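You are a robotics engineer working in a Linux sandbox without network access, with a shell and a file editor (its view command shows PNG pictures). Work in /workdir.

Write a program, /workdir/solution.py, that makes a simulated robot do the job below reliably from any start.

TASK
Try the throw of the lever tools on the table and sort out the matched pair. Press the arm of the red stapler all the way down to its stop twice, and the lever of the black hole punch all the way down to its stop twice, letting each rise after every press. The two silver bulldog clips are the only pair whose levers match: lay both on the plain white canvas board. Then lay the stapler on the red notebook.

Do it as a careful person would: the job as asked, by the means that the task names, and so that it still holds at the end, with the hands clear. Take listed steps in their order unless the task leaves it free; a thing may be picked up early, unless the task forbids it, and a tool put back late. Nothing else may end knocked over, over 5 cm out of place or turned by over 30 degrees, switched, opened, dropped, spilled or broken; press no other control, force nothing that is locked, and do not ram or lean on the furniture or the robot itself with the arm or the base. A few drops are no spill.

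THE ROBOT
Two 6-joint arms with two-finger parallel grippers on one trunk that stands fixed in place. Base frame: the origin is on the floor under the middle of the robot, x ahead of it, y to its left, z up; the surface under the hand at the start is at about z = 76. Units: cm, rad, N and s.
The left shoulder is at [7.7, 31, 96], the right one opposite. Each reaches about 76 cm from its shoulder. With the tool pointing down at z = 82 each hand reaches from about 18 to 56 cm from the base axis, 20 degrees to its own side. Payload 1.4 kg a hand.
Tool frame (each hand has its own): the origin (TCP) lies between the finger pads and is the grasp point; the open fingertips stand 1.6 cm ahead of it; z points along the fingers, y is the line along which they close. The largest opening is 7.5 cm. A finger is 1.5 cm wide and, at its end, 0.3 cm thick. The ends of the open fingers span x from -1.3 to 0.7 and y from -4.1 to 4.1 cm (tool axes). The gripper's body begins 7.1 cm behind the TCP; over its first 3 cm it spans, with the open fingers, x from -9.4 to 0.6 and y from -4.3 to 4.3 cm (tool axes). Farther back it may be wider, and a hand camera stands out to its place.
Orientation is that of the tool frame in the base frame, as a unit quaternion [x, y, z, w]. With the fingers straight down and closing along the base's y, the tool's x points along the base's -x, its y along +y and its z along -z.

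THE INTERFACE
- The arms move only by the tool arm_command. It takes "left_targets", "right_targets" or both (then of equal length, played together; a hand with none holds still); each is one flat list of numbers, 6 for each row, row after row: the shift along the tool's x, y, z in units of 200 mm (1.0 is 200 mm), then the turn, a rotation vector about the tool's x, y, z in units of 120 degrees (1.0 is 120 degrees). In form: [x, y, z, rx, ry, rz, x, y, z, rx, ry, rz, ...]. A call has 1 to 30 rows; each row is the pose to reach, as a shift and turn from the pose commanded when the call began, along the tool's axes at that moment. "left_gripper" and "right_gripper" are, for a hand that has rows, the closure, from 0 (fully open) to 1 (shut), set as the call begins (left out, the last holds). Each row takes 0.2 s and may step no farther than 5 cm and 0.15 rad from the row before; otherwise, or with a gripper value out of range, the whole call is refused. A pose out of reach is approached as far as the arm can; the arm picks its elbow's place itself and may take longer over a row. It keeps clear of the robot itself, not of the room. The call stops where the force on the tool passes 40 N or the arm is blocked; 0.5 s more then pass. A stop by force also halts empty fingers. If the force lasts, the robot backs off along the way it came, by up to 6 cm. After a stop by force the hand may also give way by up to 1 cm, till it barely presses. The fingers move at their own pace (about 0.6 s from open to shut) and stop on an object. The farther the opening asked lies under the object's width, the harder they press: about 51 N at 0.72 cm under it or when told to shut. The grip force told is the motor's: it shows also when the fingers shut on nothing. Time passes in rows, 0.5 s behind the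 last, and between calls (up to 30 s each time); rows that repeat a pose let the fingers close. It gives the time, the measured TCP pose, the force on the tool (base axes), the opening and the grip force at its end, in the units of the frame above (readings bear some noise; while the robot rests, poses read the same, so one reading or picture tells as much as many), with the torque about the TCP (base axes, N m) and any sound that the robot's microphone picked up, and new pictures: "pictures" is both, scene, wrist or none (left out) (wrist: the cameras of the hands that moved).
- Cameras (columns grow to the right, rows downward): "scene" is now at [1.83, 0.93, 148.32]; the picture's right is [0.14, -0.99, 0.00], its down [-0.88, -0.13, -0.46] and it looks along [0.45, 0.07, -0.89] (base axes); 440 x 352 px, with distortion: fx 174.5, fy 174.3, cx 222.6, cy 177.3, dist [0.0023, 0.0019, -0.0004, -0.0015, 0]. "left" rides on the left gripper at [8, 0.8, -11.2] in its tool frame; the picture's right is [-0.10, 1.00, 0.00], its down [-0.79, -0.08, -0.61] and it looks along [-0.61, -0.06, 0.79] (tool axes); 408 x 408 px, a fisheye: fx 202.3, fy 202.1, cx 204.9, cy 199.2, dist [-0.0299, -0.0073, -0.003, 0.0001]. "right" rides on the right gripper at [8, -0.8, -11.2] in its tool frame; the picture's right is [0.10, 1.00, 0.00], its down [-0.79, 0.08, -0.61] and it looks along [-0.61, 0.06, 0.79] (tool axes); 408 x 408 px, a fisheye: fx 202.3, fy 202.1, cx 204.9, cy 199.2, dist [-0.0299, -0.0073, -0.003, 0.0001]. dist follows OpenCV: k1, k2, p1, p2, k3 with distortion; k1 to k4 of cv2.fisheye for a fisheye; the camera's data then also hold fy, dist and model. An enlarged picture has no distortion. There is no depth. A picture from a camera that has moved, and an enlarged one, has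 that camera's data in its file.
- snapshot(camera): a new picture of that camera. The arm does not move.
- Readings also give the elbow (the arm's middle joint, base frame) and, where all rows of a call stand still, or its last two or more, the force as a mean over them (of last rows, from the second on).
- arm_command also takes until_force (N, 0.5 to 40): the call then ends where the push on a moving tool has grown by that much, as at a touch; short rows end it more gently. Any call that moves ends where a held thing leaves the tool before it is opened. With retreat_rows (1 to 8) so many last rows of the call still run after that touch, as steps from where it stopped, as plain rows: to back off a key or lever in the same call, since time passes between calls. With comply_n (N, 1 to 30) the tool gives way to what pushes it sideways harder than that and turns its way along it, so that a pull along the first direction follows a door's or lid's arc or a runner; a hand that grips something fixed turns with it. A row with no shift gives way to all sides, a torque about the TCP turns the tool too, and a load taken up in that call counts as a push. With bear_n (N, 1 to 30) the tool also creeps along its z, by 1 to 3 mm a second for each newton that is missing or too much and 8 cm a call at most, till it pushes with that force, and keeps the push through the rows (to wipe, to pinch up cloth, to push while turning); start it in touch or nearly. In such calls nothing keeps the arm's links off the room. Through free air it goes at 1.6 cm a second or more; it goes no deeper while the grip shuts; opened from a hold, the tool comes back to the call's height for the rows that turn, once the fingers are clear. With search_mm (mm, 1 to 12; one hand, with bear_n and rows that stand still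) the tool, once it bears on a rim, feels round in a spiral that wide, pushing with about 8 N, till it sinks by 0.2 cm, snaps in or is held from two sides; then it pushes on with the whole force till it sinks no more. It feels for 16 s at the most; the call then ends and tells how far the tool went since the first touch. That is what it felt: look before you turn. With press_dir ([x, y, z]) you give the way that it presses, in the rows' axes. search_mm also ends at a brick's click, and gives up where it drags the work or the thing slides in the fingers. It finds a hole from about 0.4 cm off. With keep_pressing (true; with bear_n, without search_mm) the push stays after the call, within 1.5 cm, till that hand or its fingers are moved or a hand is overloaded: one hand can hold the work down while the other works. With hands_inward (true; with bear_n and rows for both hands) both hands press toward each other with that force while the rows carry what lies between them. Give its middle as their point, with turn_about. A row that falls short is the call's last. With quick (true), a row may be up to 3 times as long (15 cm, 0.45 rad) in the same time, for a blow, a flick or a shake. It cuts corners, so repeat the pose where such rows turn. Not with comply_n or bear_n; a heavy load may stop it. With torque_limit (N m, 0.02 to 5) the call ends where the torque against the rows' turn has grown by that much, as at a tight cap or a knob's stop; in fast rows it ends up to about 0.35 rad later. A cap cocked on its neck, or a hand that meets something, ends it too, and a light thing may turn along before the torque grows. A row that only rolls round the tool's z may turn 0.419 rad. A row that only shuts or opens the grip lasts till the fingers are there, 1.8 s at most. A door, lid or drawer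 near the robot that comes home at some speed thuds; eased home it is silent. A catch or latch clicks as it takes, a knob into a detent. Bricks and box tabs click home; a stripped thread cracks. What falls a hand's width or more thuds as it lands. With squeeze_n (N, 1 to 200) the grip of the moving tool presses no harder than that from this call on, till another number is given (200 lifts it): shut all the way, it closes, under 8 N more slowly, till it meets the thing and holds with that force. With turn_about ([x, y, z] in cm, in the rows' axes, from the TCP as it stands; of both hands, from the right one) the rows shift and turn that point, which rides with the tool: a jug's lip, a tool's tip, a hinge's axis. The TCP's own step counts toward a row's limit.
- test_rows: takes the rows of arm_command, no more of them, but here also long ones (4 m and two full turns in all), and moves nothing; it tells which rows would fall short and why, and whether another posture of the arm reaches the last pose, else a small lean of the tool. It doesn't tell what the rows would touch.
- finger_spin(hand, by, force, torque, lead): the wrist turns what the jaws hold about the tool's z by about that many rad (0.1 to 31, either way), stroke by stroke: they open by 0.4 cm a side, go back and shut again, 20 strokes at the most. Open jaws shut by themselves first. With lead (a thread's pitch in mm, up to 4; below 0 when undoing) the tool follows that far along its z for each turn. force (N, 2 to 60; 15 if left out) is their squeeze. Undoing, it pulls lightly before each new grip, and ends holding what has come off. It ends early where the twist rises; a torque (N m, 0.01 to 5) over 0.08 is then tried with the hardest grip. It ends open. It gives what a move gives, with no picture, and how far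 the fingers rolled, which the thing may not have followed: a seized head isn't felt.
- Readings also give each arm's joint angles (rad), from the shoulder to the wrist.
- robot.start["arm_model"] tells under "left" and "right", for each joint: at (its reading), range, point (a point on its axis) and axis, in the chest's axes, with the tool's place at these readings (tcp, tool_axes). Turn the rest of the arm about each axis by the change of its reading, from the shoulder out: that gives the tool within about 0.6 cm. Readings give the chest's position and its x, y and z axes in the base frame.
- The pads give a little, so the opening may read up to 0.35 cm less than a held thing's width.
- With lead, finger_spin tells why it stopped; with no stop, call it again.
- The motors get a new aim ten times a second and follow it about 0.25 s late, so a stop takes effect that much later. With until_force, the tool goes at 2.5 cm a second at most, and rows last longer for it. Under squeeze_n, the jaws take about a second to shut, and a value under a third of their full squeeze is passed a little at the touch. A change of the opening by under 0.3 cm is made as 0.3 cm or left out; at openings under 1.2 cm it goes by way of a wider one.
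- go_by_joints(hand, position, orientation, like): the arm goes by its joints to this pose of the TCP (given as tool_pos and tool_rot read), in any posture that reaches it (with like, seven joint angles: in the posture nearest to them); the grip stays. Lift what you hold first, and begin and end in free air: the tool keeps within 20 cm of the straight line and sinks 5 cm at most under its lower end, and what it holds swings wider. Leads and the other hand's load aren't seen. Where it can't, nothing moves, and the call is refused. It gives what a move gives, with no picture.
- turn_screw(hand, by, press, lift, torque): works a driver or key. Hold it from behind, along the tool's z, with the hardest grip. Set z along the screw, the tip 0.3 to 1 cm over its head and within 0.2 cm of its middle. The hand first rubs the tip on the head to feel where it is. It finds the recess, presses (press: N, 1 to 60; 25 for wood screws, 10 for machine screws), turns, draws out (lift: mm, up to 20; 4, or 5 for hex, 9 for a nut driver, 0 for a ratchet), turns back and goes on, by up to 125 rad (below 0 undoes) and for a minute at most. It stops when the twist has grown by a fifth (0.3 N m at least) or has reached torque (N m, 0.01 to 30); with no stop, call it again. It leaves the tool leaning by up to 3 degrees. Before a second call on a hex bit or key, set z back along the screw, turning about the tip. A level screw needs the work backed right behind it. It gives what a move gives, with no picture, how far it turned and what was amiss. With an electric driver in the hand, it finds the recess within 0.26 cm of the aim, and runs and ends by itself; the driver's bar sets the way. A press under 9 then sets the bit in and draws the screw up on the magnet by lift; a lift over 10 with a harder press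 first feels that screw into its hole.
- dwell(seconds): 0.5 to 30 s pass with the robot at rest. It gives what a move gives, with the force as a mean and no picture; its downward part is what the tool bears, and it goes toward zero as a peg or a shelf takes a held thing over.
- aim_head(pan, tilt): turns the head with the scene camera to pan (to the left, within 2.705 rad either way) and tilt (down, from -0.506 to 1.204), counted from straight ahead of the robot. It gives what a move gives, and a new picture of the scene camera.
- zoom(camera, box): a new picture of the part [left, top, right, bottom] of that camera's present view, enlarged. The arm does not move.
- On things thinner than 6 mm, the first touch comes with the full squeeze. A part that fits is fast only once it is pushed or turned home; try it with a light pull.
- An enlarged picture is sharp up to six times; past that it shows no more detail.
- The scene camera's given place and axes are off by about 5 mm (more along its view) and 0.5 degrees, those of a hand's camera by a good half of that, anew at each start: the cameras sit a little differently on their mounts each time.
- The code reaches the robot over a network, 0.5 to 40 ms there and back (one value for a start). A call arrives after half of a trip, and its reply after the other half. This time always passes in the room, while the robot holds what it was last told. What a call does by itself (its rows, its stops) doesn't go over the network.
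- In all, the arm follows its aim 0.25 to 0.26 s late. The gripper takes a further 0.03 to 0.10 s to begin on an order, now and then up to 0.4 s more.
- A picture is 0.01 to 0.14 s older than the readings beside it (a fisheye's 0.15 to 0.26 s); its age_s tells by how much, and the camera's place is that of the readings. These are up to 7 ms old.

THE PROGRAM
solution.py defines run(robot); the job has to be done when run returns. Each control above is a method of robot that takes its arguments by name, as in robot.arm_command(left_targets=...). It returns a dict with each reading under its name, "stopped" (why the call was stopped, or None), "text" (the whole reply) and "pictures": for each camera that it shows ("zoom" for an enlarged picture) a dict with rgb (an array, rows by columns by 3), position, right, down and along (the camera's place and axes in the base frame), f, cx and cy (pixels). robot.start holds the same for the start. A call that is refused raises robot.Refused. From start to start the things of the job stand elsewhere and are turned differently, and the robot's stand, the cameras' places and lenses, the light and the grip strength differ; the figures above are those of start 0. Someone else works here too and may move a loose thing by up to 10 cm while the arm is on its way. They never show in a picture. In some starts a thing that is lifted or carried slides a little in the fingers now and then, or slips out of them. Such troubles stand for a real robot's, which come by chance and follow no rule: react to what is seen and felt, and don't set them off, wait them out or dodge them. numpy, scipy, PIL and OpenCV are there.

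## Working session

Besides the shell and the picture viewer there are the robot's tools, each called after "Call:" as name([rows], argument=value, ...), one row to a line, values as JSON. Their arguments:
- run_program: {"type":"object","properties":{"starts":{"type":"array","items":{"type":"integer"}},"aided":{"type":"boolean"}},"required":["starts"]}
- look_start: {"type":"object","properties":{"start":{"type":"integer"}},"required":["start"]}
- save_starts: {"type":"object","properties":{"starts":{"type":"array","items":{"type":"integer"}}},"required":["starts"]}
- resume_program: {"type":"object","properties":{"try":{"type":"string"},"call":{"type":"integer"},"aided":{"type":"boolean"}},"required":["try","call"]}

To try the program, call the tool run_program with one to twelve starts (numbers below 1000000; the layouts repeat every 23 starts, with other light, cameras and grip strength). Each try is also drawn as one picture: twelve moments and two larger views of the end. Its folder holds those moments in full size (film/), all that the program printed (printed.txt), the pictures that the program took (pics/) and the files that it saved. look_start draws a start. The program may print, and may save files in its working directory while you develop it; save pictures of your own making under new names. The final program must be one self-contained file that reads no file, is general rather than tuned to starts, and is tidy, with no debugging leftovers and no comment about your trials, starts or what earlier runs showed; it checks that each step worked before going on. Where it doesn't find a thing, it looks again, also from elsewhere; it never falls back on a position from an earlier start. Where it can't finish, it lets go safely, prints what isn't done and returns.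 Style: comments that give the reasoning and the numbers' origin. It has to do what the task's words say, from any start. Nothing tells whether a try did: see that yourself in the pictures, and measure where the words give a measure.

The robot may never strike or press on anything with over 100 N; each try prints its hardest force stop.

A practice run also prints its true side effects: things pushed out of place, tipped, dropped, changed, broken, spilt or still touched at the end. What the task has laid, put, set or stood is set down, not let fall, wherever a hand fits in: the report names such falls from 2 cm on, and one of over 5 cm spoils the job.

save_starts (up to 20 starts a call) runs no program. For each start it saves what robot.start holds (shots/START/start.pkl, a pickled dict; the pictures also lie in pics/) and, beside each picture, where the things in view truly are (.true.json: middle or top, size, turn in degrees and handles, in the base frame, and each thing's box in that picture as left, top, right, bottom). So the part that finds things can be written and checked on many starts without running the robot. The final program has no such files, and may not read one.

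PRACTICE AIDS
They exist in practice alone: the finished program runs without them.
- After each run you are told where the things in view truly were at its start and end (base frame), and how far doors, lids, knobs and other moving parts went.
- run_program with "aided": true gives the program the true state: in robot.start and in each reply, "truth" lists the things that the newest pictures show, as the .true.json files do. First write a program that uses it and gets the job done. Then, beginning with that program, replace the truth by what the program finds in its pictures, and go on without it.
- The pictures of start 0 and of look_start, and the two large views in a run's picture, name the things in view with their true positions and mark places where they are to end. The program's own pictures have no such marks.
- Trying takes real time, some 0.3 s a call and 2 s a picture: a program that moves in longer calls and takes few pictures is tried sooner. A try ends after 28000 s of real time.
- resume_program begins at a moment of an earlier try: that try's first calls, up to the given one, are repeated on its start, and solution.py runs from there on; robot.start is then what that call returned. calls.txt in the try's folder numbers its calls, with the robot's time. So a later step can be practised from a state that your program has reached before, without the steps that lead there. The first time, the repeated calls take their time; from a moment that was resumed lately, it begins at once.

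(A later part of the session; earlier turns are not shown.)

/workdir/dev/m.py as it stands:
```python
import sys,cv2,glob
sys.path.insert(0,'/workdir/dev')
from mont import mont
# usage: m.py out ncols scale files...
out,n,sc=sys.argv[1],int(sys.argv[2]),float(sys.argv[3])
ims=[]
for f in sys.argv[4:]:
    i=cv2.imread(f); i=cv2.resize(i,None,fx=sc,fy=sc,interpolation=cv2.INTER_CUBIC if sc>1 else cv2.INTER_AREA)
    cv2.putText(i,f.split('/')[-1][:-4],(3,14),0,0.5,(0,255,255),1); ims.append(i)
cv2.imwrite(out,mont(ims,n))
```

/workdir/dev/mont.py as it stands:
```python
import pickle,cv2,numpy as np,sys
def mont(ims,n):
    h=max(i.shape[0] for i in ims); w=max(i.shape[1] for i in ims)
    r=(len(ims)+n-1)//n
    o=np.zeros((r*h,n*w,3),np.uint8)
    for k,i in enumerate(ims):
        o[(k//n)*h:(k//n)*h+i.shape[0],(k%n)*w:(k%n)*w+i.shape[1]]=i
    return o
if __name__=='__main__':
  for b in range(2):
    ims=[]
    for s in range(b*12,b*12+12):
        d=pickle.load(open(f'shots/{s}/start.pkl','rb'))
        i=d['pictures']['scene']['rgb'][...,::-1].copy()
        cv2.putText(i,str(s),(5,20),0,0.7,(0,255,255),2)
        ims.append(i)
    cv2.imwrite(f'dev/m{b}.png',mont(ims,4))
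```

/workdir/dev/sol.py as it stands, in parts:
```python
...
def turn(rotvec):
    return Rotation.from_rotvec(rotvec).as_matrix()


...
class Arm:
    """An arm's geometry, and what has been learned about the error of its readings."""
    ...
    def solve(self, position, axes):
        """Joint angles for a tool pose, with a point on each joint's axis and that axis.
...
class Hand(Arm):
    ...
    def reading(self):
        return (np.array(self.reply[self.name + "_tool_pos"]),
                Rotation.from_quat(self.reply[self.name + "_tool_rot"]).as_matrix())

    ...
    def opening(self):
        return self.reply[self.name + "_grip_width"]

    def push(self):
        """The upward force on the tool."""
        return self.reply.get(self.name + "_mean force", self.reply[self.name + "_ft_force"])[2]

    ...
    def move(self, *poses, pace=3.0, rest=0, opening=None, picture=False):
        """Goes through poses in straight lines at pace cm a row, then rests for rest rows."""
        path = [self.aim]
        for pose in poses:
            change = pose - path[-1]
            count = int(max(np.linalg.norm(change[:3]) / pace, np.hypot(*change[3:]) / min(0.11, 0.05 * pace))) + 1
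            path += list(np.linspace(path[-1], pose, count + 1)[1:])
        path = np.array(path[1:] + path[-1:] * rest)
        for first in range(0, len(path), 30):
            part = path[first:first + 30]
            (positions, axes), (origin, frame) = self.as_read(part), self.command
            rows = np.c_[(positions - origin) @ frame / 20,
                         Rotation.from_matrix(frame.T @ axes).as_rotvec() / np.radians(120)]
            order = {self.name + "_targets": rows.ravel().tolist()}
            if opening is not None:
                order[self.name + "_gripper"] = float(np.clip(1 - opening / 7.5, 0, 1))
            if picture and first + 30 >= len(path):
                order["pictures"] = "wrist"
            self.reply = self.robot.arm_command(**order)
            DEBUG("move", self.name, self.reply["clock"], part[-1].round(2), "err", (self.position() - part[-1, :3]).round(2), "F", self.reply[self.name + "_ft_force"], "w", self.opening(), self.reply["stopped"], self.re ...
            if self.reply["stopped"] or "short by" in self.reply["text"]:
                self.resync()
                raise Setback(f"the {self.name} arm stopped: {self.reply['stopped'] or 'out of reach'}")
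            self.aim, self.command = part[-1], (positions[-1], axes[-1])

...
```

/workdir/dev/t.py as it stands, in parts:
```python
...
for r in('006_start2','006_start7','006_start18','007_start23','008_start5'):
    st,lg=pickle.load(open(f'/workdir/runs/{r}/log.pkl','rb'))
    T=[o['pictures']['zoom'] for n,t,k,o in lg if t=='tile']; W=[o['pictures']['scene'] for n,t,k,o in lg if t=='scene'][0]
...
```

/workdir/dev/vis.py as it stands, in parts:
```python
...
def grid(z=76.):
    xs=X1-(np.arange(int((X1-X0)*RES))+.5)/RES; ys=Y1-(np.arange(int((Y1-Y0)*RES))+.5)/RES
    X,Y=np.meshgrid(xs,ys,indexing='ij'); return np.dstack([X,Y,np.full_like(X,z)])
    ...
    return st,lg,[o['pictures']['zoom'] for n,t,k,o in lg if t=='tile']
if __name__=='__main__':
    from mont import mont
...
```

View /workdir/runs/009_start0/film.png

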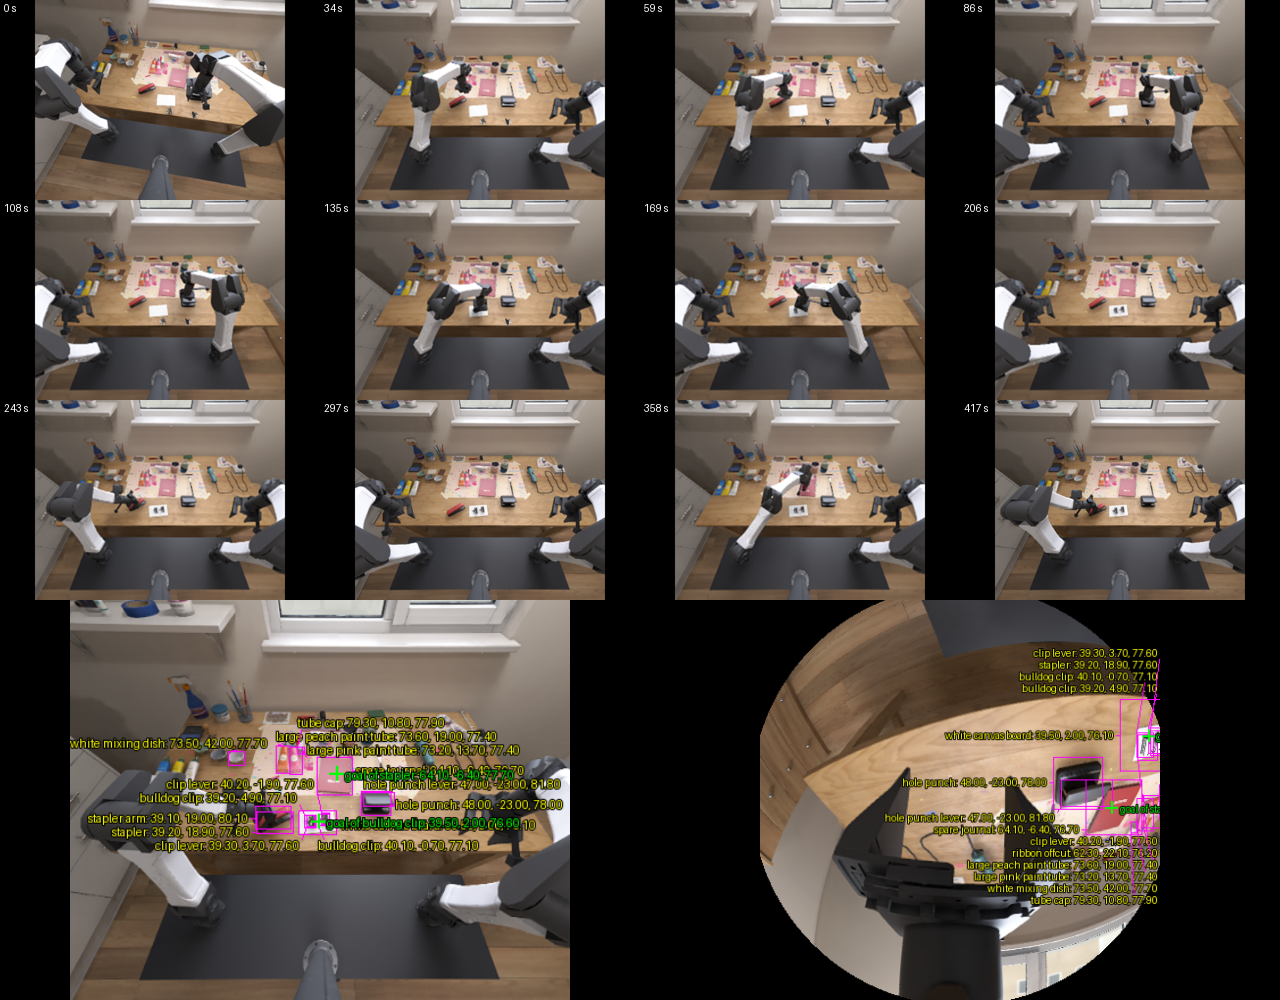

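```bash
cd /workdir; grep -v " fit " runs/009_start0/log.txt | cut -c1-230 | head -150
```

```text
1 move left 1.3 [24.   43.   97.    0.4   0.15] err [ 0.1  -0.04  0.  ] F [2.5, 1.9, 1.8] w 7.51 None  []
2 move right 3.8 [ 24.   -43.    97.    -0.4    0.15] err [-0.32  0.07 -0.04] F [-2.5, 3.0, -1.8] w 7.51 None  []
7 things {'notebook': [[64.22, -5.76, 1.48]], 'board': [[39.84, 2.57, 0.09]], 'hole punch': [[48.17, -22.33, 0.0]], 'stapler': [[47.14, 20.13, 2.13]], 'clip': [[30.11, -20.73, 1.8], [30.21, -0.61, 4.98]]}
8 move left 17.5 [36.  12.  92.   0.   0.1] err [-0.22  0.15  0.03] F [-3.5, 2.4, -1.8] w 7.51 None  []
8 register left [ 0.75  0.93 -0.46  1.95 -0.1  -1.26]
9 move left 21.5 [24.   43.   97.    0.4   0.15] err [-0.08  0.07 -0.07] F [-3.3, -2.3, -3.3] w 7.51 None  []
10 move right 24.8 [ 36.  -12.   92.   -0.    0.1] err [-0.12 -0.09  0.18] F [-4.7, -2.2, -1.3] w 7.51 None  []
10 register right [ 0.24  1.3  -0.21 -1.88 -1.52  0.12]
11 move right 28.9 [ 24.   -43.    97.    -0.4    0.15] err [-0.19  0.15 -0.16] F [-3.3, 3.0, -2.2] w 7.51 None  []
11 press plan left 2.0943951023931953 0.0
12 move left 34.1 [49.84 16.34 88.5  -2.05  0.  ] err [-0.01  0.06  0.21] F [2.5, -0.4, 0.8] w 0.0 None  []
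13 move left 35.2 [49.84 16.34 87.75 -2.05  0.  ] err [ 0.   -0.06  0.42] F [0.3, 0.8, 0.9] w 0.0 None  []
13 register left [ 0.15 -0.15  0.03 -0.4   0.78  0.14]
13 confirm stapler 0.83 [0. 0. 0.]
14 move left 38.0 [49.84 16.34 84.45 -2.05  0.  ] err [ 0.22 -0.07  0.66] F [-1.1, 0.6, 1.1] w 0.0 None  []
15 move left 38.9 [49.84 16.34 84.45 -2.05  0.  ] err [-0.02 -0.03 -0.13] F [0.7, 0.2, 1.3] w 0.0 None  []
16 move left 40.6 [49.84 16.34 82.25 -2.05  0.  ] err [ 0.15 -0.14  0.36] F [-0.2, 0.9, 3.1] w 0.0 None  []
17 move left 41.9 [49.84 16.34 81.25 -2.05  0.  ] err [ 0.27 -0.2   0.71] F [-1.7, 0.8, 3.7] w 0.0 None  []
18 move left 43.2 [49.84 16.34 80.25 -2.05  0.  ] err [ 0.33 -0.25  1.19] F [0.3, 0.3, 7.1] w 0.0 None thud []
19 move left 44.5 [49.84 16.34 79.25 -2.05  0.  ] err [ 0.34 -0.24  2.11] F [3.0, -2.2, 11.0] w 0.0 None  []
20 move left 45.9 [49.84 16.34 78.25 -2.05  0.  ] err [ 0.35 -0.25  3.06] F [-0.6, -1.7, 13.6] w 0.0 None  []
20 stroke [[3.62, 0.64], [4.72, 1.29], [6.76, 1.81], [11.62, 1.89], [14.43, 1.94]]
21 move left 48.0 [49.84 16.34 85.25 -2.05  0.  ] err [-0.51  0.25 -1.59] F [-0.5, -0.1, -2.4] w 0.0 None  []
22 move left 48.9 [49.84 16.34 88.5  -2.05  0.  ] err [-0.36  0.2  -1.47] F [2.5, -2.4, -2.1] w 0.0 None  []
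23 move left 50.0 [49.84 16.34 87.75 -2.05  0.  ] err [-0.25  0.13 -1.  ] F [3.4, -2.9, -0.2] w 0.0 None  []
23 register left [ 0.   -0.15 -0.05  0.03 -0.02 -0.28]
23 confirm stapler 0.82 [0.08 0.05 0.01]
24 move left 53.1 [49.98 16.43 84.45 -2.04  0.  ] err [-0.   -0.12  0.09] F [-1.8, -0.6, 1.3] w 0.0 None  []
25 move left 54.8 [49.98 16.43 82.25 -2.04  0.  ] err [ 0.05 -0.23  0.47] F [-0.3, -0.1, 3.6] w 0.0 None  []
26 move left 56.1 [49.98 16.43 81.25 -2.04  0.  ] err [ 0.16 -0.34  0.78] F [-0.5, -0.2, 4.4] w 0.0 None  []
27 move left 57.5 [49.98 16.43 80.25 -2.04  0.  ] err [ 0.22 -0.43  1.12] F [-1.1, -1.3, 7.0] w 0.0 None thud []
28 move left 58.8 [49.98 16.43 79.25 -2.04  0.  ] err [ 0.22 -0.43  2.06] F [1.2, -1.8, 10.5] w 0.0 None  []
29 move left 60.1 [49.98 16.43 78.25 -2.04  0.  ] err [ 0.25 -0.44  2.98] F [1.0, -2.8, 13.4] w 0.0 None  []
29 stroke [[3.49, 0.53], [4.46, 1.22], [6.35, 1.88], [10.85, 1.94], [14.33, 2.02]]
30 move left 62.2 [49.98 16.43 85.25 -2.04  0.  ] err [-0.66  0.17 -1.57] F [0.6, -0.8, -2.1] w 0.0 None  []
31 move left 63.1 [49.98 16.43 88.5  -2.04  0.  ] err [-0.49  0.09 -1.45] F [-4.8, 1.8, -2.9] w 0.0 None  []
32 move left 68.2 [24.   43.   97.    0.4   0.15] err [ 0.24  0.03 -0.32] F [2.1, 2.5, 1.5] w 7.51 None  []
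37 things {'notebook': [[64.22, -5.76, 1.48]], 'board': [[39.83, 2.67, 0.09]], 'hole punch': [[48.17, -22.33, 0.0]], 'stapler': [[47.14, 20.13, 2.15]], 'clip': [[30.13, -20.83, 1.8], [30.3, -0.58, 4.98]]}
37 press plan right 1.5707963267948966 0.0
38 move right 73.8 [ 44.77 -22.63  89.7    1.57   0.  ] err [-0.17  0.11  0.04] F [-8.3, -1.9, -1.5] w 0.0 None  []
39 move right 75.0 [ 44.77 -22.63  89.2    1.57   0.  ] err [-0.08  0.12  0.36] F [-2.0, -1.5, 0.4] w 0.0 None  []
39 register right [-0.04  0.1   0.27 -0.93  0.06  0.04]
39 confirm hole punch 0.85 [ 0.2   0.   -0.02]
40 move right 77.7 [ 44.96 -22.57  85.9    1.55   0.  ] err [0.02 0.06 0.6 ] F [-0.8, 0.0, 1.2] w 0.0 None  []
41 move right 78.6 [ 44.96 -22.57  85.9    1.55   0.  ] err [ 0.05  0.05 -0.06] F [0.0, 0.3, 1.5] w 0.0 None  []
42 move right 80.3 [ 44.96 -22.57  83.7    1.55   0.  ] err [-0.06  0.03  0.82] F [-1.2, 0.1, 5.4] w 0.0 None  []
43 move right 81.7 [ 44.96 -22.57  82.7    1.55   0.  ] err [-0.28 -0.01  1.35] F [-1.5, 0.2, 9.0] w 0.0 None  []
44 move right 83.0 [ 44.96 -22.57  81.7    1.55   0.  ] err [-0.44 -0.02  1.86] F [-2.6, 0.3, 10.4] w 0.0 None  []
45 move right 84.3 [ 44.96 -22.57  80.7    1.55   0.  ] err [-0.6  0.   2.3] F [-2.8, 0.1, 13.2] w 0.0 None  []
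46 move right 85.6 [ 44.96 -22.57  79.7    1.55   0.  ] err [-0.65 -0.03  3.08] F [-2.2, 1.8, 16.6] w 0.0 None thud []
47 move right 86.9 [ 44.96 -22.57  78.7    1.55   0.  ] err [-0.65 -0.02  4.  ] F [-3.1, 2.1, 21.3] w 0.0 None  []
48 move right 88.2 [ 44.96 -22.57  77.7    1.55   0.  ] err [-0.65  0.02  4.95] F [-4.2, 2.2, 26.4] w 0.0 None  []
48 stroke [[5.6, 0.18], [8.52, 0.65], [10.93, 1.14], [13.5, 1.7], [17.54, 1.92], [22.28, 2.0], [26.73, 2.05]]
49 move right 90.7 [ 44.96 -22.57  86.7    1.55   0.  ] err [-0.29 -0.06 -1.3 ] F [0.0, 0.8, -2.0] w 0.0 None  []
50 move right 91.6 [ 44.96 -22.57  89.7    1.55   0.  ] err [-0.13 -0.08 -1.22] F [0.8, 0.3, -1.7] w 0.0 None  []
51 move right 92.8 [ 44.96 -22.57  89.2    1.55   0.  ] err [ 0.08 -0.02 -0.76] F [3.8, 1.1, 0.5] w 0.0 None  []
51 register right [ 0.05  0.12  0.02 -0.11  0.04  0.24]
51 confirm hole punch 0.86 [0.   0.   0.02]
52 move right 95.8 [ 44.97 -22.63  85.9    1.57   0.  ] err [0.13 0.02 0.04] F [0.2, 0.2, 1.8] w 0.0 None  []
53 move right 97.5 [ 44.97 -22.63  83.7    1.57   0.  ] err [0.09 0.01 0.79] F [-1.7, 1.0, 5.9] w 0.0 None  []
54 move right 98.8 [ 44.97 -22.63  82.7    1.57   0.  ] err [-0.15  0.    1.28] F [-2.0, 0.8, 8.8] w 0.0 None  []
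55 move right 100.1 [ 44.97 -22.63  81.7    1.57   0.  ] err [-0.3   0.    1.89] F [-2.3, 0.2, 10.0] w 0.0 None  []
56 move right 101.4 [ 44.97 -22.63  80.7    1.57   0.  ] err [-0.44 -0.03  2.32] F [-2.6, 0.1, 13.6] w 0.0 None  []
57 move right 102.7 [ 44.97 -22.63  79.7    1.57   0.  ] err [-0.52 -0.01  3.08] F [-1.1, 0.9, 18.4] w 0.0 None thud []
58 move right 104.0 [ 44.97 -22.63  78.7    1.57   0.  ] err [-0.52 -0.    4.04] F [-1.8, 1.4, 22.3] w 0.0 None  []
59 move right 105.3 [ 44.97 -22.63  77.7    1.57   0.  ] err [-0.51  0.04  4.98] F [-4.9, 1.8, 25.5] w 0.0 None  []
59 stroke [[5.94, 0.21], [8.27, 0.72], [11.43, 1.11], [13.8, 1.68], [17.92, 1.92], [22.72, 1.96], [25.86, 2.02]]
60 move right 107.9 [ 44.97 -22.63  86.7    1.57   0.  ] err [-0.45 -0.07 -1.38] F [0.0, -0.1, -1.7] w 0.0 None  []
61 move right 108.6 [ 44.97 -22.63  88.5    1.57   0.  ] err [-0.22 -0.1  -1.28] F [-0.1, -0.2, -3.5] w 0.0 None  []
62 move right 112.7 [ 24.   -43.    97.    -0.4    0.15] err [ 0.3  -0.11 -0.38] F [1.3, -0.9, -0.8] w 7.51 None  []
67 things {'notebook': [[64.22, -5.76, 1.48]], 'board': [[39.84, 2.57, 0.09]], 'hole punch': [[48.27, -22.33, 0.0]], 'stapler': [[47.14, 20.13, 2.15]], 'clip': [[30.13, -20.83, 1.8], [30.3, -0.58, 4.98]]}
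67 plan clip 0.626887208409528 ('left', 0, 0, 0, array([39.54,  5.85,  4.8 ]), [[30.4, -1.0, 80.0, -1.3, 0.0], [35.0, 2.2, 80.0, -1.4, 0.0], [39.6, 5.5, 80.0, -1.5, 0.0]])
68 move left 118.1 [30.41 -0.97 88.5  -1.3   0.  ] err [-0.34  0.05 -0.5 ] F [0.4, 0.8, 0.5] w 7.51 None  []
69 move left 120.1 [30.41 -0.97 82.45 -1.3   0.  ] err [-0.13 -0.1  -0.16] F [-0.7, 1.2, 1.4] w 7.51 None  []
69 register left [0.21 0.01 0.05 1.03 0.86 0.02]
69 confirm clip 0.55 [ 0.15 -0.17  0.08]
70 move left 122.5 [30.59 -1.12 80.15 -1.22  0.  ] err [-0.21 -0.   -0.26] F [1.1, -1.1, 1.2] w 7.51 None  []
71 move left 123.4 [30.59 -1.12 80.15 -1.22  0.  ] err [-0.18  0.09 -0.24] F [-1.6, 3.3, 0.4] w 7.51 None  []
72 move left 124.3 [30.59 -1.12 80.15 -1.22  0.  ] err [-0.09  0.11 -0.2 ] F [1.1, -0.5, -0.3] w 7.51 None  []
73 move left 125.8 [30.59 -1.12 77.95 -1.22  0.  ] err [ 0.09 -0.18  0.32] F [0.2, -0.1, 1.7] w 7.51 None  []
74 move left 126.7 [30.59 -1.12 77.95 -1.22  0.  ] err [ 0.04 -0.03  0.01] F [-0.4, 0.5, 2.9] w 7.51 None  []
75 move left 128.2 [30.59 -1.12 77.95 -1.22  0.  ] err [ 0.02  0.01 -0.12] F [1.4, -1.4, 2.1] w 4.96 None  []
75 gripped 4.96
76 move left 129.6 [30.41 -0.97 79.95 -1.3   0.  ] err [-0.06  0.53 -1.14] F [1.2, -1.8, -1.8] w 4.96 None  []
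77 move left 130.5 [30.41 -0.97 79.95 -1.3   0.  ] err [0.16 0.01 0.05] F [1.7, -1.3, -1.2] w 4.96 None  []
78 move left 133.0 [39.58  5.46 79.95 -1.48  0.  ] err [-0.1  -0.45  0.9 ] F [-7.1, 6.3, 0.6] w 4.96 None  []
78 register left [-0.17  0.16 -0.13 -0.44 -0.57  0.07]
78 confirm board 0.83 [0.08 0.21 0.  ]
79 move left 135.4 [39.58  5.46 79.95 -1.48  0.  ] err [-0.09 -0.11 -0.07] F [-3.4, 2.5, 1.4] w 4.96 None  []
80 move left 136.9 [39.58  5.46 77.85 -1.48  0.  ] err [ 0.19 -0.17  0.25] F [-3.1, 1.1, 1.6] w 4.96 None  []
81 move left 138.9 [39.58  5.46 77.85 -1.48  0.  ] err [ 0.19 -0.21  0.28] F [0.2, -0.5, -0.3] w 6.66 None  []
82 move left 140.4 [39.58  5.46 82.75 -1.48  0.  ] err [-0.19  0.25 -0.97] F [0.0, 0.1, -1.8] w 6.66 None  []
83 move left 141.5 [39.58  5.46 88.5  -1.48  0.  ] err [-0.1   0.25 -1.04] F [-0.7, 0.0, -3.8] w 6.66 None  []
84 move left 145.6 [24.   43.   97.    0.4   0.15] err [ 0.56  0.01 -0.32] F [-2.5, -1.3, -1.9] w 7.48 None  []
89 things {'notebook': [[64.22, -5.76, 1.48]], 'board': [[39.84, 2.57, 0.09]], 'hole punch': [[48.27, -22.33, 0.0]], 'stapler': [[47.14, 20.13, 2.15]], 'clip': [[30.13, -20.83, 1.8], [39.36, 5.64, 4.76]]}
89 plan clip 1.4487198744599383 ('right', 3.141592653589793, 0, 0.15, array([40.13, -0.52,  4.8 ]), [[29.9, -19.7, 79.9, -1.3, 0.2], [35.1, -10.7, 79.9, 0.2, 0.2], [40.2, -1.7, 79.9, 1.7, 0.2]])
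90 move right 149.8 [ 29.72 -19.09  88.5   -1.34   0.15] err [-0.47 -0.24 -0.53] F [-0.5, -1.6, 0.3] w 7.51 None  []
91 move right 151.7 [ 29.81 -19.45  82.39  -1.34   0.15] err [ 0.08  0.19 -0.27] F [-0.3, 0.8, 1.4] w 7.51 None  []
91 register right [-0.29  0.28  0.01  0.02 -0.72  0.17]
91 confirm clip 0.8 [0. 0. 0.]
92 move right 154.1 [ 29.84 -19.58  80.09  -1.34   0.15] err [-0.01  0.22 -0.33] F [-0.1, 0.2, 1.3] w 7.51 None  []
93 move right 155.0 [ 29.84 -19.58  80.09  -1.34   0.15] err [-0.06  0.02 -0.26] F [1.1, 1.4, -1.1] w 7.51 None  []
94 move right 155.9 [ 29.84 -19.58  80.09  -1.34   0.15] err [-0.19 -0.06 -0.14] F [0.1, 1.6, -1.4] w 7.51 None  []
95 move right 157.4 [ 29.87 -19.71  77.89  -1.34   0.15] err [0.13 0.05 0.39] F [0.0, 0.0, 2.5] w 7.51 None  []
96 move right 158.3 [ 29.87 -19.71  77.89  -1.34   0.15] err [-0.05 -0.02 -0.04] F [0.7, 0.5, 1.9] w 7.51 None  []
97 move right 160.0 [ 29.87 -19.71  77.89  -1.34   0.15] err [-0.06 -0.06 -0.04] F [0.0, 0.4, 2.3] w 4.96 None  []
97 gripped 4.96
98 move right 161.3 [ 29.87 -19.71  79.89  -1.34   0.15] err [-0.6  -0.26 -0.64] F [-0.1, -0.3, -2.8] w 4.96 None  []
99 move right 162.2 [ 29.87 -19.71  79.89  -1.34   0.15] err [ 0.   -0.03  0.  ] F [-0.1, 0.3, -2.0] w 4.96 None  []
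100 move right 168.8 [39.01 -3.78 79.89  1.31  0.15] err [ 0.61 -0.18  0.58] F [-4.8, -4.0, -0.4] w 4.96 None  []
101 move right 170.5 [40.23 -1.66 79.89  1.66  0.15] err [ 0.47 -0.24  0.63] F [-3.8, -3.4, -0.4] w 4.96 None  []
101 register right [-0.11 -0.22  0.09 -0.23 -0.13 -0.38]
101 confirm board 0.66 [ 0.01 -0.1   0.  ]
102 move right 172.7 [40.23 -1.66 79.89  1.66  0.15] err [-0.   -0.06  0.19] F [-3.2, -2.4, 1.4] w 4.96 None  []
103 move right 174.2 [40.23 -1.66 77.79  1.66  0.15] err [0.21 0.23 0.43] F [0.0, -0.1, 0.8] w 4.96 None  []
104 move right 175.7 [40.23 -1.66 77.79  1.66  0.15] err [0.18 0.24 0.35] F [0.7, 0.7, 1.6] w 6.66 None  []
105 move right 177.3 [40.26 -1.93 82.69  1.66  0.15] err [-0.28 -0.11 -1.02] F [0.9, 1.0, -2.3] w 6.66 None  []
106 move right 178.4 [40.29 -2.28 88.5   1.66  0.15] err [-0.23 -0.01 -0.96] F [0.1, 0.5, -1.2] w 6.66 None  []
107 move right 182.7 [ 24.   -43.    97.    -0.4    0.15] err [ 0.29  0.22 -0.19] F [-0.9, 1.4, -1.8] w 7.48 None  []
112 things {'notebook': [[64.22, -5.76, 1.48]], 'board': [[39.84, 2.57, 0.09]], 'hole punch': [[48.27, -22.33, 0.0]], 'stapler': [[47.14, 20.13, 2.15]], 'clip': [[40.28, -0.0, 4.76], [39.36, 5.64, 4.76]]}
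112 plan stapler 2.8287377954963873 ('left', 3.141592653589793, 0, 0.87, array([63.78, -6.22,  2.78]), [[46.8, 20.7, 83.0, -1.0, 0.9], [54.9, 7.4, 83.0, -0.7, 0.9], [63.1, -6.0, 83.0, -0.4, 0.9]])
113 move left 188.8 [44.5  24.18 88.5  -0.99  0.87] err [-0.12  0.37 -0.37] F [-4.4, 0.8, 1.9] w 7.48 None  []
114 move left 190.5 [45.59 22.5  84.27 -0.99  0.87] err [0.47 0.16 0.22] F [0.3, 1.5, 2.1] w 7.48 None  []
114 register left [ 0.14 -0.18  0.07 -0.32  0.33  0.23]
114 confirm stapler 0.65 [-0.22  0.34 -0.01]
115 move left 193.0 [45.99 21.93 81.97 -1.01  0.87] err [0.47 0.13 0.19] F [0.5, 1.7, 2.3] w 7.48 None  []
116 move left 193.9 [45.99 21.93 81.97 -1.01  0.87] err [ 0.04 -0.01 -0.04] F [-0.7, 1.2, 0.6] w 7.48 None  []
117 move left 195.4 [46.55 21.05 79.77 -1.01  0.87] err [-0.38  0.07 -0.23] F [-3.3, 0.6, 1.6] w 7.48 None  []
118 move left 196.4 [46.55 21.05 79.77 -1.01  0.87] err [0.18 0.01 0.05] F [-0.4, 1.5, 1.6] w 7.48 None  []
119 move left 198.1 [46.55 21.05 79.77 -1.01  0.87] err [ 0.14  0.06 -0.  ] F [0.3, 0.2, 1.1] w 3.5 None  []
119 gripped 3.5
120 move left 199.6 [46.76 20.71 82.97 -0.99  0.87] err [-1.13  0.21 -1.67] F [-0.5, 0.2, -3.9] w 3.5 None  []
120 SETBACK the left hand is held up by something
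121 move left 201.3 [46.76 20.71 82.97 -0.99  0.87] err [-0.65  0.15 -1.35] F [2.5, 0.6, -3.5] w 7.51 None  []
122 move left 202.6 [45.33 22.91 88.5  -0.99  0.87] err [-0.12 -0.12 -0.92] F [1.9, -1.0, -3.0] w 7.51 None  []
123 move left 206.1 [24.   43.   97.    0.4   0.15] err [ 0.05 -0.43 -0.29] F [-3.0, -2.4, -3.4] w 7.51 None  []
128 things {'notebook': [[64.22, -5.76, 1.48]], 'board': [[39.84, 2.57, 0.09]], 'hole punch': [[48.27, -22.33, 0.0]], 'stapler': [[46.11, 20.06, 2.18]], 'clip': [[40.28, -0.0, 4.76], [39.36, 5.64, 4.76]]}
128 plan stapler 3.0324621382050667 ('left', 3.141592653589793, 0, 0.8, array([63.97, -4.22,  2.78]), [[45.7, 20.6, 83.0, -1.0, 0.8], [54.5, 8.3, 83.0, -0.7, 0.8], [63.3, -4.0, 83.0, -0.4, 0.8]])
129 move left 212.3 [43.67 23.59 88.5  -0.97  0.8 ] err [ 0.01  0.12 -0.08] F [-6.0, -1.7, -0.7] w 7.51 None  []
130 move left 214.0 [44.65 22.17 84.28 -0.97  0.8 ] err [ 0.27 -0.    0.29] F [-0.6, 0.6, 0.9] w 7.51 None  []
130 register left [-0.02 -0.04 -0.   -0.03 -0.07  0.02]
130 confirm stapler 0.64 [-0.03 -0.14 -0.01]
131 move left 216.5 [45.18 21.26 81.98 -0.98  0.8 ] err [ 0.37 -0.03  0.23] F [-0.6, 0.2, 0.9] w 7.51 None  []
132 move left 217.4 [45.18 21.26 81.98 -0.98  0.8 ] err [ 0.07  0.03 -0.01] F [-0.8, 0.6, 0.9] w 7.51 None  []
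133 move left 218.9 [45.69 20.51 79.78 -0.98  0.8 ] err [-0.25  0.07 -0.1 ] F [-0.2, 1.3, 1.7] w 7.51 None  []
134 move left 219.9 [45.69 20.51 79.78 -0.98  0.8 ] err [ 0.07 -0.05 -0.03] F [-0.7, 1.2, 1.9] w 7.51 None  []
135 move left 221.6 [45.69 20.51 79.78 -0.98  0.8 ] err [ 0.11 -0.06 -0.02] F [-2.1, 1.3, 2.0] w 3.54 None  []
135 gripped 3.54
136 move left 223.1 [45.71 20.64 82.98 -0.97  0.8 ] err [-1.2   0.05 -1.87] F [0.7, -0.4, -5.3] w 3.54 None  []
136 SETBACK the left hand is held up by something
```

```bash
cd /workdir; grep -v " fit " runs/009_start0/log.txt | cut -c1-210 | awk '$1>=185' | head -90; tail -5 runs/009_start0/calls.txt | cut -c1-200; ls runs/009_start0/pics | tr '\n' ' '
```

```text
189 things {'notebook': [[64.22, -5.76, 1.48]], 'board': [[39.84, 2.57, 0.09]], 'hole punch': [[48.27, -22.33, 0.0]], 'stapler': [[39.5, 20.59, 2.13]], 'clip': [[40.28, -0.0, 4.76], [39.36, 5.64, 4.76]]}
189 plan stapler 4.219114264386924 ('left', 3.141592653589793, 0, 0.8, array([63.97, -4.22,  2.78]), [[39.1, 21.2, 83.0, -1.0, 0.8], [51.2, 8.6, 83.0, -0.7, 0.8], [63.3, -4.0, 83.0, -0.4, 0.8]])
190 move left 301.9 [37.21 24.23 88.5  -1.01  0.8 ] err [-0.47  0.02 -0.58] F [-5.6, -1.9, -0.1] w 7.51 None  []
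191 move left 303.6 [38.13 22.76 84.28 -1.01  0.8 ] err [ 0.04 -0.11 -0.  ] F [-0.7, 0.8, 1.5] w 7.51 None  []
191 register left [ 0.02 -0.01 -0.03 -0.03 -0.05  0.09]
191 confirm stapler 0.63 [0. 0. 0.]
192 move left 305.8 [38.64 21.96 81.98 -1.01  0.8 ] err [ 0.05 -0.13 -0.01] F [-0.4, 1.3, 1.9] w 7.51 None  []
193 move left 307.3 [39.12 21.19 79.78 -1.01  0.8 ] err [ 0.04 -0.03 -0.09] F [-1.3, -0.5, 2.2] w 7.51 None  []
194 move left 308.8 [39.12 21.19 79.78 -1.01  0.8 ] err [-0.1  -0.03 -0.25] F [-1.2, 0.1, 0.4] w 3.5 None  []
194 gripped 3.5
195 move left 310.3 [39.12 21.19 82.98 -1.01  0.8 ] err [-1.26  0.14 -1.5 ] F [-0.5, 0.0, -4.1] w 3.5 None  []
196 move left 311.2 [39.12 21.19 82.98 -1.01  0.8 ] err [-0.07  0.01 -0.06] F [0.8, 0.3, -4.4] w 3.5 None  []
197 move left 316.1 [63.3  -3.98 82.98 -0.36  0.8 ] err [0.15 0.13 0.9 ] F [-12.2, 9.1, -2.3] w 3.5 None  []
197 register left [ 0.08 -0.15 -0.33  0.56  0.4   0.26]
197 confirm notebook 0.69 [-2.33  0.83  0.  ]
198 move left 322.1 [39.12 21.19 82.98 -1.01  0.8 ] err [ 0.47 -0.02  0.12] F [2.7, -0.9, -3.1] w 3.5 None  []
199 move left 323.0 [39.12 21.19 82.98 -1.01  0.8 ] err [-0.18  0.09  0.01] F [3.6, -0.4, -2.8] w 3.5 None  []
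200 move left 325.1 [39.12 21.19 79.38 -1.01  0.8 ] err [0.13 0.03 0.86] F [-0.4, -0.2, 2.7] w 3.5 None  []
201 move left 326.0 [39.12 21.19 78.88 -1.01  0.8 ] err [ 0.29 -0.15  0.97] F [-1.0, -0.9, 2.8] w 3.5 None  []
202 move left 327.9 [39.12 21.19 78.88 -1.01  0.8 ] err [ 0.27 -0.18  0.98] F [-0.3, 0.6, -0.3] w 5.2 None  []
203 move left 329.6 [38.13 22.76 84.28 -1.01  0.8 ] err [ 0.16 -0.15  0.45] F [0.8, -1.6, -3.4] w 5.2 None  []
203 SETBACK the notebook is not where it was
204 move left 331.4 [38.13 22.76 84.28 -1.01  0.8 ] err [ 0.22 -0.17  0.68] F [1.2, 0.1, -1.1] w 7.51 None  []
205 move left 332.5 [37.21 24.23 88.5  -1.01  0.8 ] err [ 0.07 -0.12  0.41] F [-1.0, -1.7, -2.8] w 7.51 None  []
206 move left 336.0 [24.   43.   97.    0.4   0.15] err [ 0.22  0.17 -0.1 ] F [-1.8, -0.9, -1.0] w 7.51 None  []
211 things {'notebook': [[64.22, -5.76, 1.48]], 'board': [[39.84, 2.57, 0.09]], 'hole punch': [[48.27, -22.33, 0.0]], 'stapler': [[39.91, 20.14, 2.11]], 'clip': [[40.28, -0.0, 4.76], [39.36, 5.64, 4.76]]}
211 plan stapler 4.446624128871605 ('left', 3.141592653589793, 0, 0.8, array([63.97, -4.22,  2.78]), [[39.5, 20.7, 83.0, -1.0, 0.8], [51.4, 8.4, 83.0, -0.7, 0.8], [63.3, -4.0, 83.0, -0.4, 0.8]])
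212 move left 342.2 [37.71 23.83 88.5  -1.03  0.8 ] err [0.17 0.13 0.71] F [-2.4, -0.2, 1.7] w 7.51 None  []
213 move left 343.9 [38.6  22.34 84.28 -1.03  0.8 ] err [ 0.7  -0.03  1.17] F [0.3, 1.4, 2.7] w 7.51 None  []
213 register left [ 0.03  0.11 -0.09 -0.21 -0.13 -0.17]
213 confirm stapler 0.66 [-0.33  0.16 -0.  ]
214 move left 346.5 [38.76 21.68 81.98 -1.03  0.8 ] err [ 0.83 -0.19  1.29] F [0.1, 1.0, 1.0] w 7.51 None  []
215 move left 347.4 [38.76 21.68 81.98 -1.03  0.8 ] err [0.09 0.04 0.01] F [-0.5, 0.4, 0.1] w 7.51 None  []
216 move left 348.9 [39.22 20.9  79.78 -1.03  0.8 ] err [ 0.04 -0.03 -0.05] F [0.2, 1.1, 1.3] w 7.51 None  []
217 move left 350.6 [39.22 20.9  79.78 -1.03  0.8 ] err [ 0.15 -0.02 -0.08] F [0.6, 1.6, 2.1] w 3.54 None  []
217 gripped 3.54
218 move left 352.1 [39.55 20.75 82.98 -1.03  0.8 ] err [-1.22  0.29 -1.42] F [0.0, 0.6, -5.1] w 3.54 None  []
219 move left 353.0 [39.55 20.75 82.98 -1.03  0.8 ] err [-0.16  0.12 -0.18] F [0.3, -0.1, -5.8] w 3.54 None  []
220 move left 357.9 [63.3  -3.98 82.98 -0.36  0.8 ] err [-0.04  0.24  0.8 ] F [-10.2, 6.5, -2.2] w 3.54 None  []
220 register left None
220 confirm notebook 0.74 [-2.23  0.82  0.  ]
221 move left 363.9 [39.55 20.75 82.98 -1.03  0.8 ] err [0.4  0.   0.12] F [2.9, -0.9, -3.8] w 3.5 None  []
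222 move left 364.8 [39.22 20.9  82.98 -1.03  0.8 ] err [-0.16  0.01 -0.08] F [2.6, -0.8, -3.6] w 3.5 None  []
223 move left 366.9 [39.22 20.9  79.38 -1.03  0.8 ] err [ 0.17 -0.1   0.67] F [0.1, 0.8, 1.5] w 3.5 None  []
224 move left 367.8 [39.22 20.9  78.88 -1.03  0.8 ] err [ 0.17 -0.12  1.09] F [-1.7, 1.4, 7.4] w 3.5 None  []
225 move left 368.7 [39.22 20.9  78.38 -1.03  0.8 ] err [ 0.25 -0.2   1.36] F [-5.4, 2.4, 9.5] w 3.5 None  []
226 move left 370.6 [39.22 20.9  78.38 -1.03  0.8 ] err [ 0.26 -0.14  1.39] F [-1.2, 0.2, 0.7] w 5.2 None  []
227 move left 372.6 [38.27 22.5  84.28 -1.03  0.8 ] err [ 0.17 -0.37  0.3 ] F [0.4, -1.0, -4.1] w 5.2 None  []
227 SETBACK the notebook is not where it was
228 move left 374.7 [38.27 22.5  84.28 -1.03  0.8 ] err [ 0.14 -0.41  0.26] F [-0.5, -0.2, 0.0] w 7.51 None  []
229 move left 375.8 [37.38 23.99 88.5  -1.03  0.8 ] err [ 0.08 -0.12  0.34] F [0.2, -0.7, -3.0] w 7.51 None  []
230 move left 379.4 [24.   43.   97.    0.4   0.15] err [ 0.37 -0.03 -0.24] F [-3.7, -3.4, -2.6] w 7.51 None  []
235 things {'notebook': [[64.22, -5.76, 1.48]], 'board': [[39.84, 2.57, 0.09]], 'hole punch': [[48.27, -22.33, 0.0]], 'stapler': [[39.89, 19.78, 2.09]], 'clip': [[40.28, -0.0, 4.76], [39.36, 5.64, 4.76]]}
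235 plan stapler 4.82732486532706 ('left', 3.141592653589793, 0, 0.8, array([63.97, -4.22,  2.78]), [[39.5, 20.4, 83.0, -1.0, 0.8], [51.4, 8.2, 83.0, -0.7, 0.8], [63.3, -4.0, 83.0, -0.4, 0.8]])
236 move left 385.8 [37.74 23.5  88.5  -1.05  0.8 ] err [ 0.15 -0.08  0.8 ] F [-1.9, -0.7, 1.2] w 7.51 None  []
237 move left 387.5 [38.61 22.   84.28 -1.05  0.8 ] err [ 0.66 -0.29  1.31] F [-1.7, 0.6, 1.5] w 7.51 None  []
237 register left [ 0.03 -0.   -0.01 -0.09  0.02  0.03]
237 confirm stapler 0.67 [-0.24  0.21 -0.01]
238 move left 390.2 [38.87 21.4  81.98 -1.06  0.8 ] err [ 0.85 -0.21  1.23] F [0.3, 0.5, 1.5] w 7.51 None  []
239 move left 391.1 [38.87 21.4  81.98 -1.06  0.8 ] err [ 0.13 -0.09  0.12] F [1.2, 0.1, 1.2] w 7.51 None  []
240 move left 392.7 [39.31 20.61 79.78 -1.06  0.8 ] err [-0.04 -0.12  0.01] F [0.5, 1.2, 1.7] w 7.51 None  []
241 move left 394.6 [39.31 20.61 79.78 -1.06  0.8 ] err [ 0.02 -0.11  0.  ] F [-1.0, -0.1, 2.2] w 3.54 None  []
241 gripped 3.54
242 move left 396.1 [39.54 20.39 82.98 -1.05  0.8 ] err [-0.96  0.18 -1.24] F [0.4, 0.5, -4.0] w 3.5 None  []
243 move left 397.0 [39.54 20.39 82.98 -1.05  0.8 ] err [-0.41  0.09 -0.24] F [0.0, 1.1, -3.6] w 3.5 None  []
244 move left 397.9 [39.54 20.39 82.98 -1.05  0.8 ] err [-0.06  0.15 -0.09] F [0.0, -0.1, -2.9] w 3.5 None  []
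245 move left 402.8 [63.3  -3.98 82.98 -0.36  0.8 ] err [0.07 0.19 1.07] F [-10.9, 8.2, -2.7] w 3.5 None  []
245 register left None
245 confirm notebook 0.71 [-2.43  0.83 -0.01]
246 move left 408.7 [39.54 20.39 82.98 -1.05  0.8 ] err [ 0.57 -0.08  0.28] F [3.9, -0.5, -4.1] w 3.5 None  []
247 move left 409.6 [39.31 20.61 82.98 -1.06  0.8 ] err [ 0.01 -0.04 -0.03] F [4.8, -0.6, -3.4] w 3.5 None  []
248 move left 411.7 [39.31 20.61 79.38 -1.06  0.8 ] err [ 0.14 -0.36  1.67] F [-6.2, 2.0, 11.2] w 3.5 None  []
249 move left 412.6 [39.31 20.61 78.88 -1.06  0.8 ] err [ 0.13 -0.45  1.99] F [-6.7, 3.3, 14.9] w 3.5 None  []
250 move left 413.5 [39.31 20.61 78.38 -1.06  0.8 ] err [ 0.22 -0.56  2.08] F [-5.8, 3.9, 16.0] w 3.5 None thud []
251 move left 415.3 [39.31 20.61 78.38 -1.06  0.8 ] err [ 0.22 -0.55  2.4 ] F [-1.0, 0.1, 1.0] w 5.2 None  ["left hand out of reach, approached as far as the arm can: row 1 (row 1: the arm can't take that pose 
251 SETBACK the left arm stopped: out of reach
252 move left 416.8 [39.53 20.06 80.79 -1.06  0.86] err [ 0.68  0.13 -1.13] F [-1.0, 0.8, 3.2] w 7.51 None  []
248 411.7 s arm_command
249 412.6 s arm_command
250 413.5 s arm_command
251 415.3 s arm_command
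252 416.8 s arm_command
000_left.json 000_left.png 000_right.json 000_right.png 000_scene.json 000_scene.png 003_scene.json 003_scene.png 004_zoom.json 004_zoom.png 005_zoom.json 005_zoom.png 006_zoom.json 006_zoom.png 007_zoom.json 007_zoom.png 008_left.json 008_left.png 011_right.json 011_right.png 016_left.json 016_left.png 028_left.json 028_left.png 041_scene.json 041_scene.png 042_zoom.json 042_zoom.png 043_zoom.json 043_zoom.png 044_zoom.json 044_zoom.png 045_zoom.json 045_zoom.png 047_right.json 047_right.png 063_right.json 063_right.png 078_scene.json 078_scene.png 079_zoom.json 079_zoom.png 080_zoom.json 080_zoom.png 081_zoom.json 081_zoom.png 082_zoom.json 082_zoom.png 084_left.json 084_left.png 095_left.json 095_left.png 104_scene.json 104_scene.png 105_zoom.json 105_zoom.png 106_zoom.json 106_zoom.png 107_zoom.json 107_zoom.png 108_zoom.json 108_zoom.png 110_right.json 110_right.png 122_right.json 122_right.png 130_scene.json 130_scene.png 131_zoom.json 131_zoom.png 132_zoom.json 132_zoom.png 133_zoom.json 133_zoom.png 134_zoom.json 134_zoom.png 136_left.json 136_left.png 148_scene.json 148_scene.png 149_zoom.json 149_zoom.png 150_zoom.json 150_zoom.png 151_zoom.json 151_zoom.png 152_zoom.json 152_zoom.png 154_left.json 154_left.png 165_scene.json 165_scene.png 166_zoom.json 166_zoom.png 167_zoom.json 167_zoom.png 168_zoom.json 168_zoom.png 169_zoom.json 169_zoom.png 171_left.json 171_left.png 183_scene.json 183_scene.png 184_zoom.json 184_zoom.png 185_zoom.json 185_zoom.png 186_zoom.json 186_zoom.png 187_zoom.json 187_zoom.png 189_left.json 189_left.png 198_scene.json 198_scene.png 199_zoom.json 199_zoom.png 200_zoom.json 200_zoom.png 201_zoom.json 201_zoom.png 202_zoom.json 202_zoom.png 204_left.json 204_left.png 213_scene.json 213_scene.png 214_zoom.json 214_zoom.png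 215_zoom.json 215_zoom.png 216_zoom.json 216_zoom.png 217_zoom.json 217_zoom.png 219_left.json 219_left.png 225_left.json 225_left.png 237_scene.json 237_scene.png 238_zoom.json 238_zoom.png 239_zoom.json 239_zoom.png 240_zoom.json 240_zoom.png 241_zoom.json 241_zoom.png 243_left.json 243_left.png 250_left.json 250_left.png 263_scene.json 263_scene.png 264_zoom.json 264_zoom.png 265_zoom.json 265_zoom.png 266_zoom.json 266_zoom.png 267_zoom.json 267_zoom.png 269_left.json 269_left.png 277_left.json 277_left.png 
```

```bash
cd /workdir/runs/009_start0/pics; python /workdir/dev/m.py /workdir/dev/a.png 4 1 016_left.png 047_right.png 084_left.png 095_left.png 110_right.png 122_right.png 219_left.png 225_left.png
```

```text
(no output)
```

View /workdir/dev/a.png

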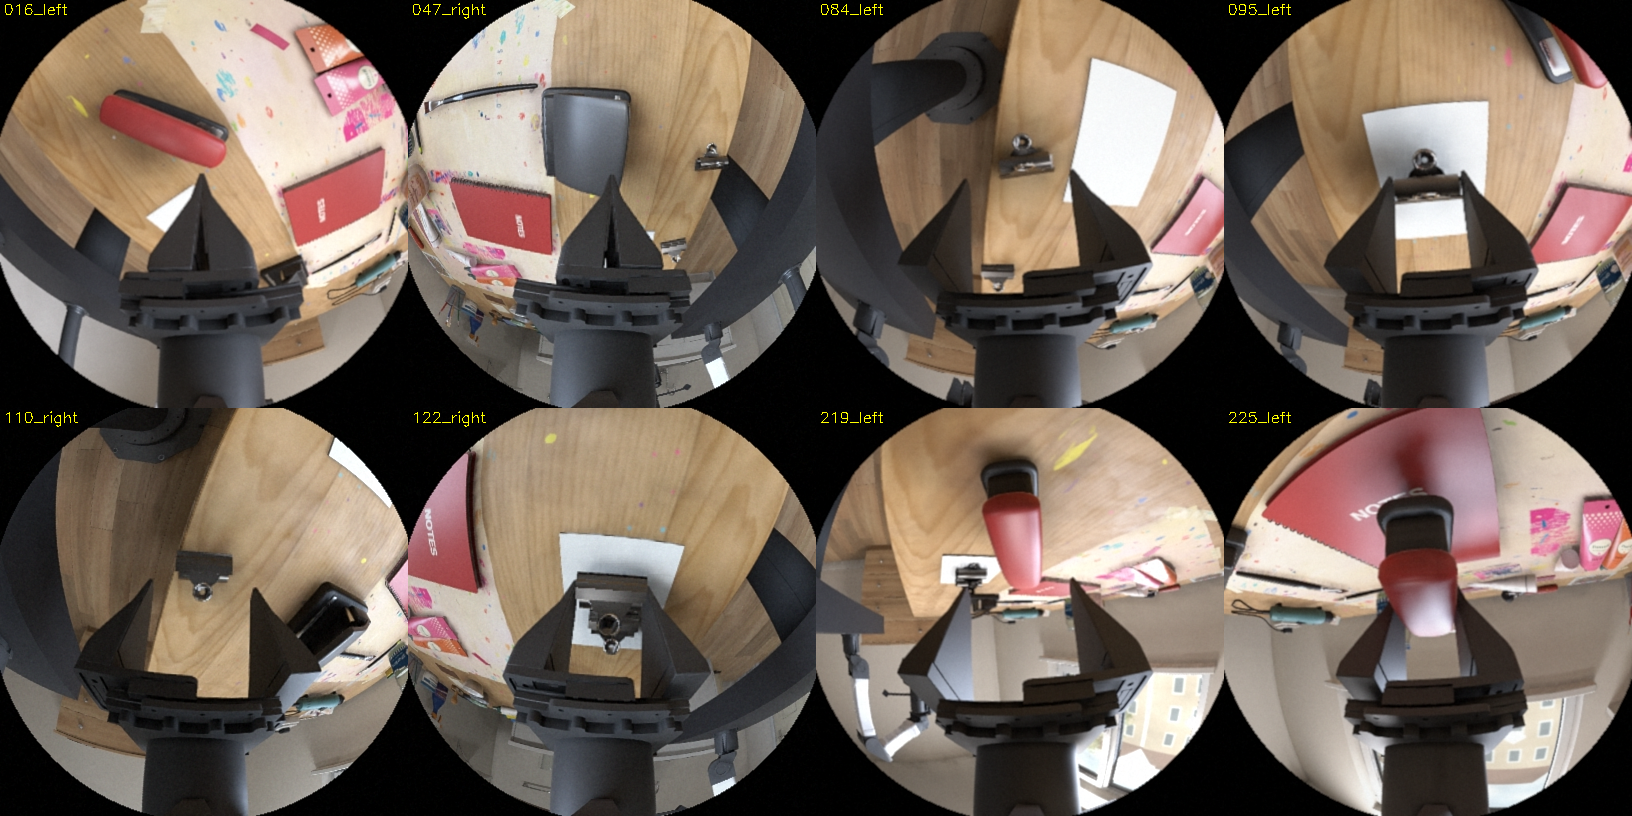

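```bash
cd /workdir/dev; cat > fr.py <<'E'
import pickle,sys
def DEBUG(*a): pass
exec(open('sol.py').read())
np.set_printoptions(suppress=True,linewidth=200,precision=2)
import matplotlib; matplotlib.use('Agg')
import matplotlib.pyplot as plt
def load(r):
    st,lg=pickle.load(open(f'/workdir/runs/{r}/log.pkl','rb'))
    out=[]
    for h in('left','right'):
        A=Arm(h,st); p=np.array(st[h+'_tool_pos']); R=Rotation.from_quat(st[h+'_tool_rot']).as_matrix()
        qprev=A.solve(p,R)[0]
        for i,e in enumerate(lg):
            n,k,o=e[0],e[-2],e[-1]
            if n=='arm_command' and h+'_targets' in k:
                rows=np.array(k[h+'_targets']).reshape(-1,6)
                ps=p+rows[:,:3]*20@R.T; Rs=R@turn(rows[:,3:]*np.radians(120))
                qs=A.solve(ps,Rs)[0]; p,R=ps[-1],Rs[-1]
                q=A.solve(np.array(o[h+'_tool_pos']),Rotation.from_quat(o[h+'_tool_rot']).as_matrix())[0]
                out.append((h,i+1,qs,q,qprev,o[h+'_grip_width'],o[h+'_ft_force'],p))
                qprev=q
                if o['stopped'] or 'short by' in o['text']: break
    return out
if __name__=='__main__':
    D=load(sys.argv[1])
    fig,ax=plt.subplots(2,6,figsize=(20,8))
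    for h,i,qs,q,qp,w,F,p in D:
        if w<1 and p[2]<85: continue
        for j in range(6):
            ax[int(h=='right'),j].plot(np.clip(q[j]-qp[j],-.15,.15),q[j]-qs[-1,j],'.',color='r' if 3<w<4 else 'b')
    for a in ax.ravel(): a.grid(); a.set_ylim(-.06,.06)
    plt.tight_layout(); plt.savefig('a.png',dpi=80)
E
python fr.py 009_start0
```

```text
Traceback (most recent call last):
  File "/workdir/dev/fr.py", line 5, in <module>
    import matplotlib; matplotlib.use('Agg')
    ^^^^^^^^^^^^^^^^^
ModuleNotFoundError: No module named 'matplotlib'
```

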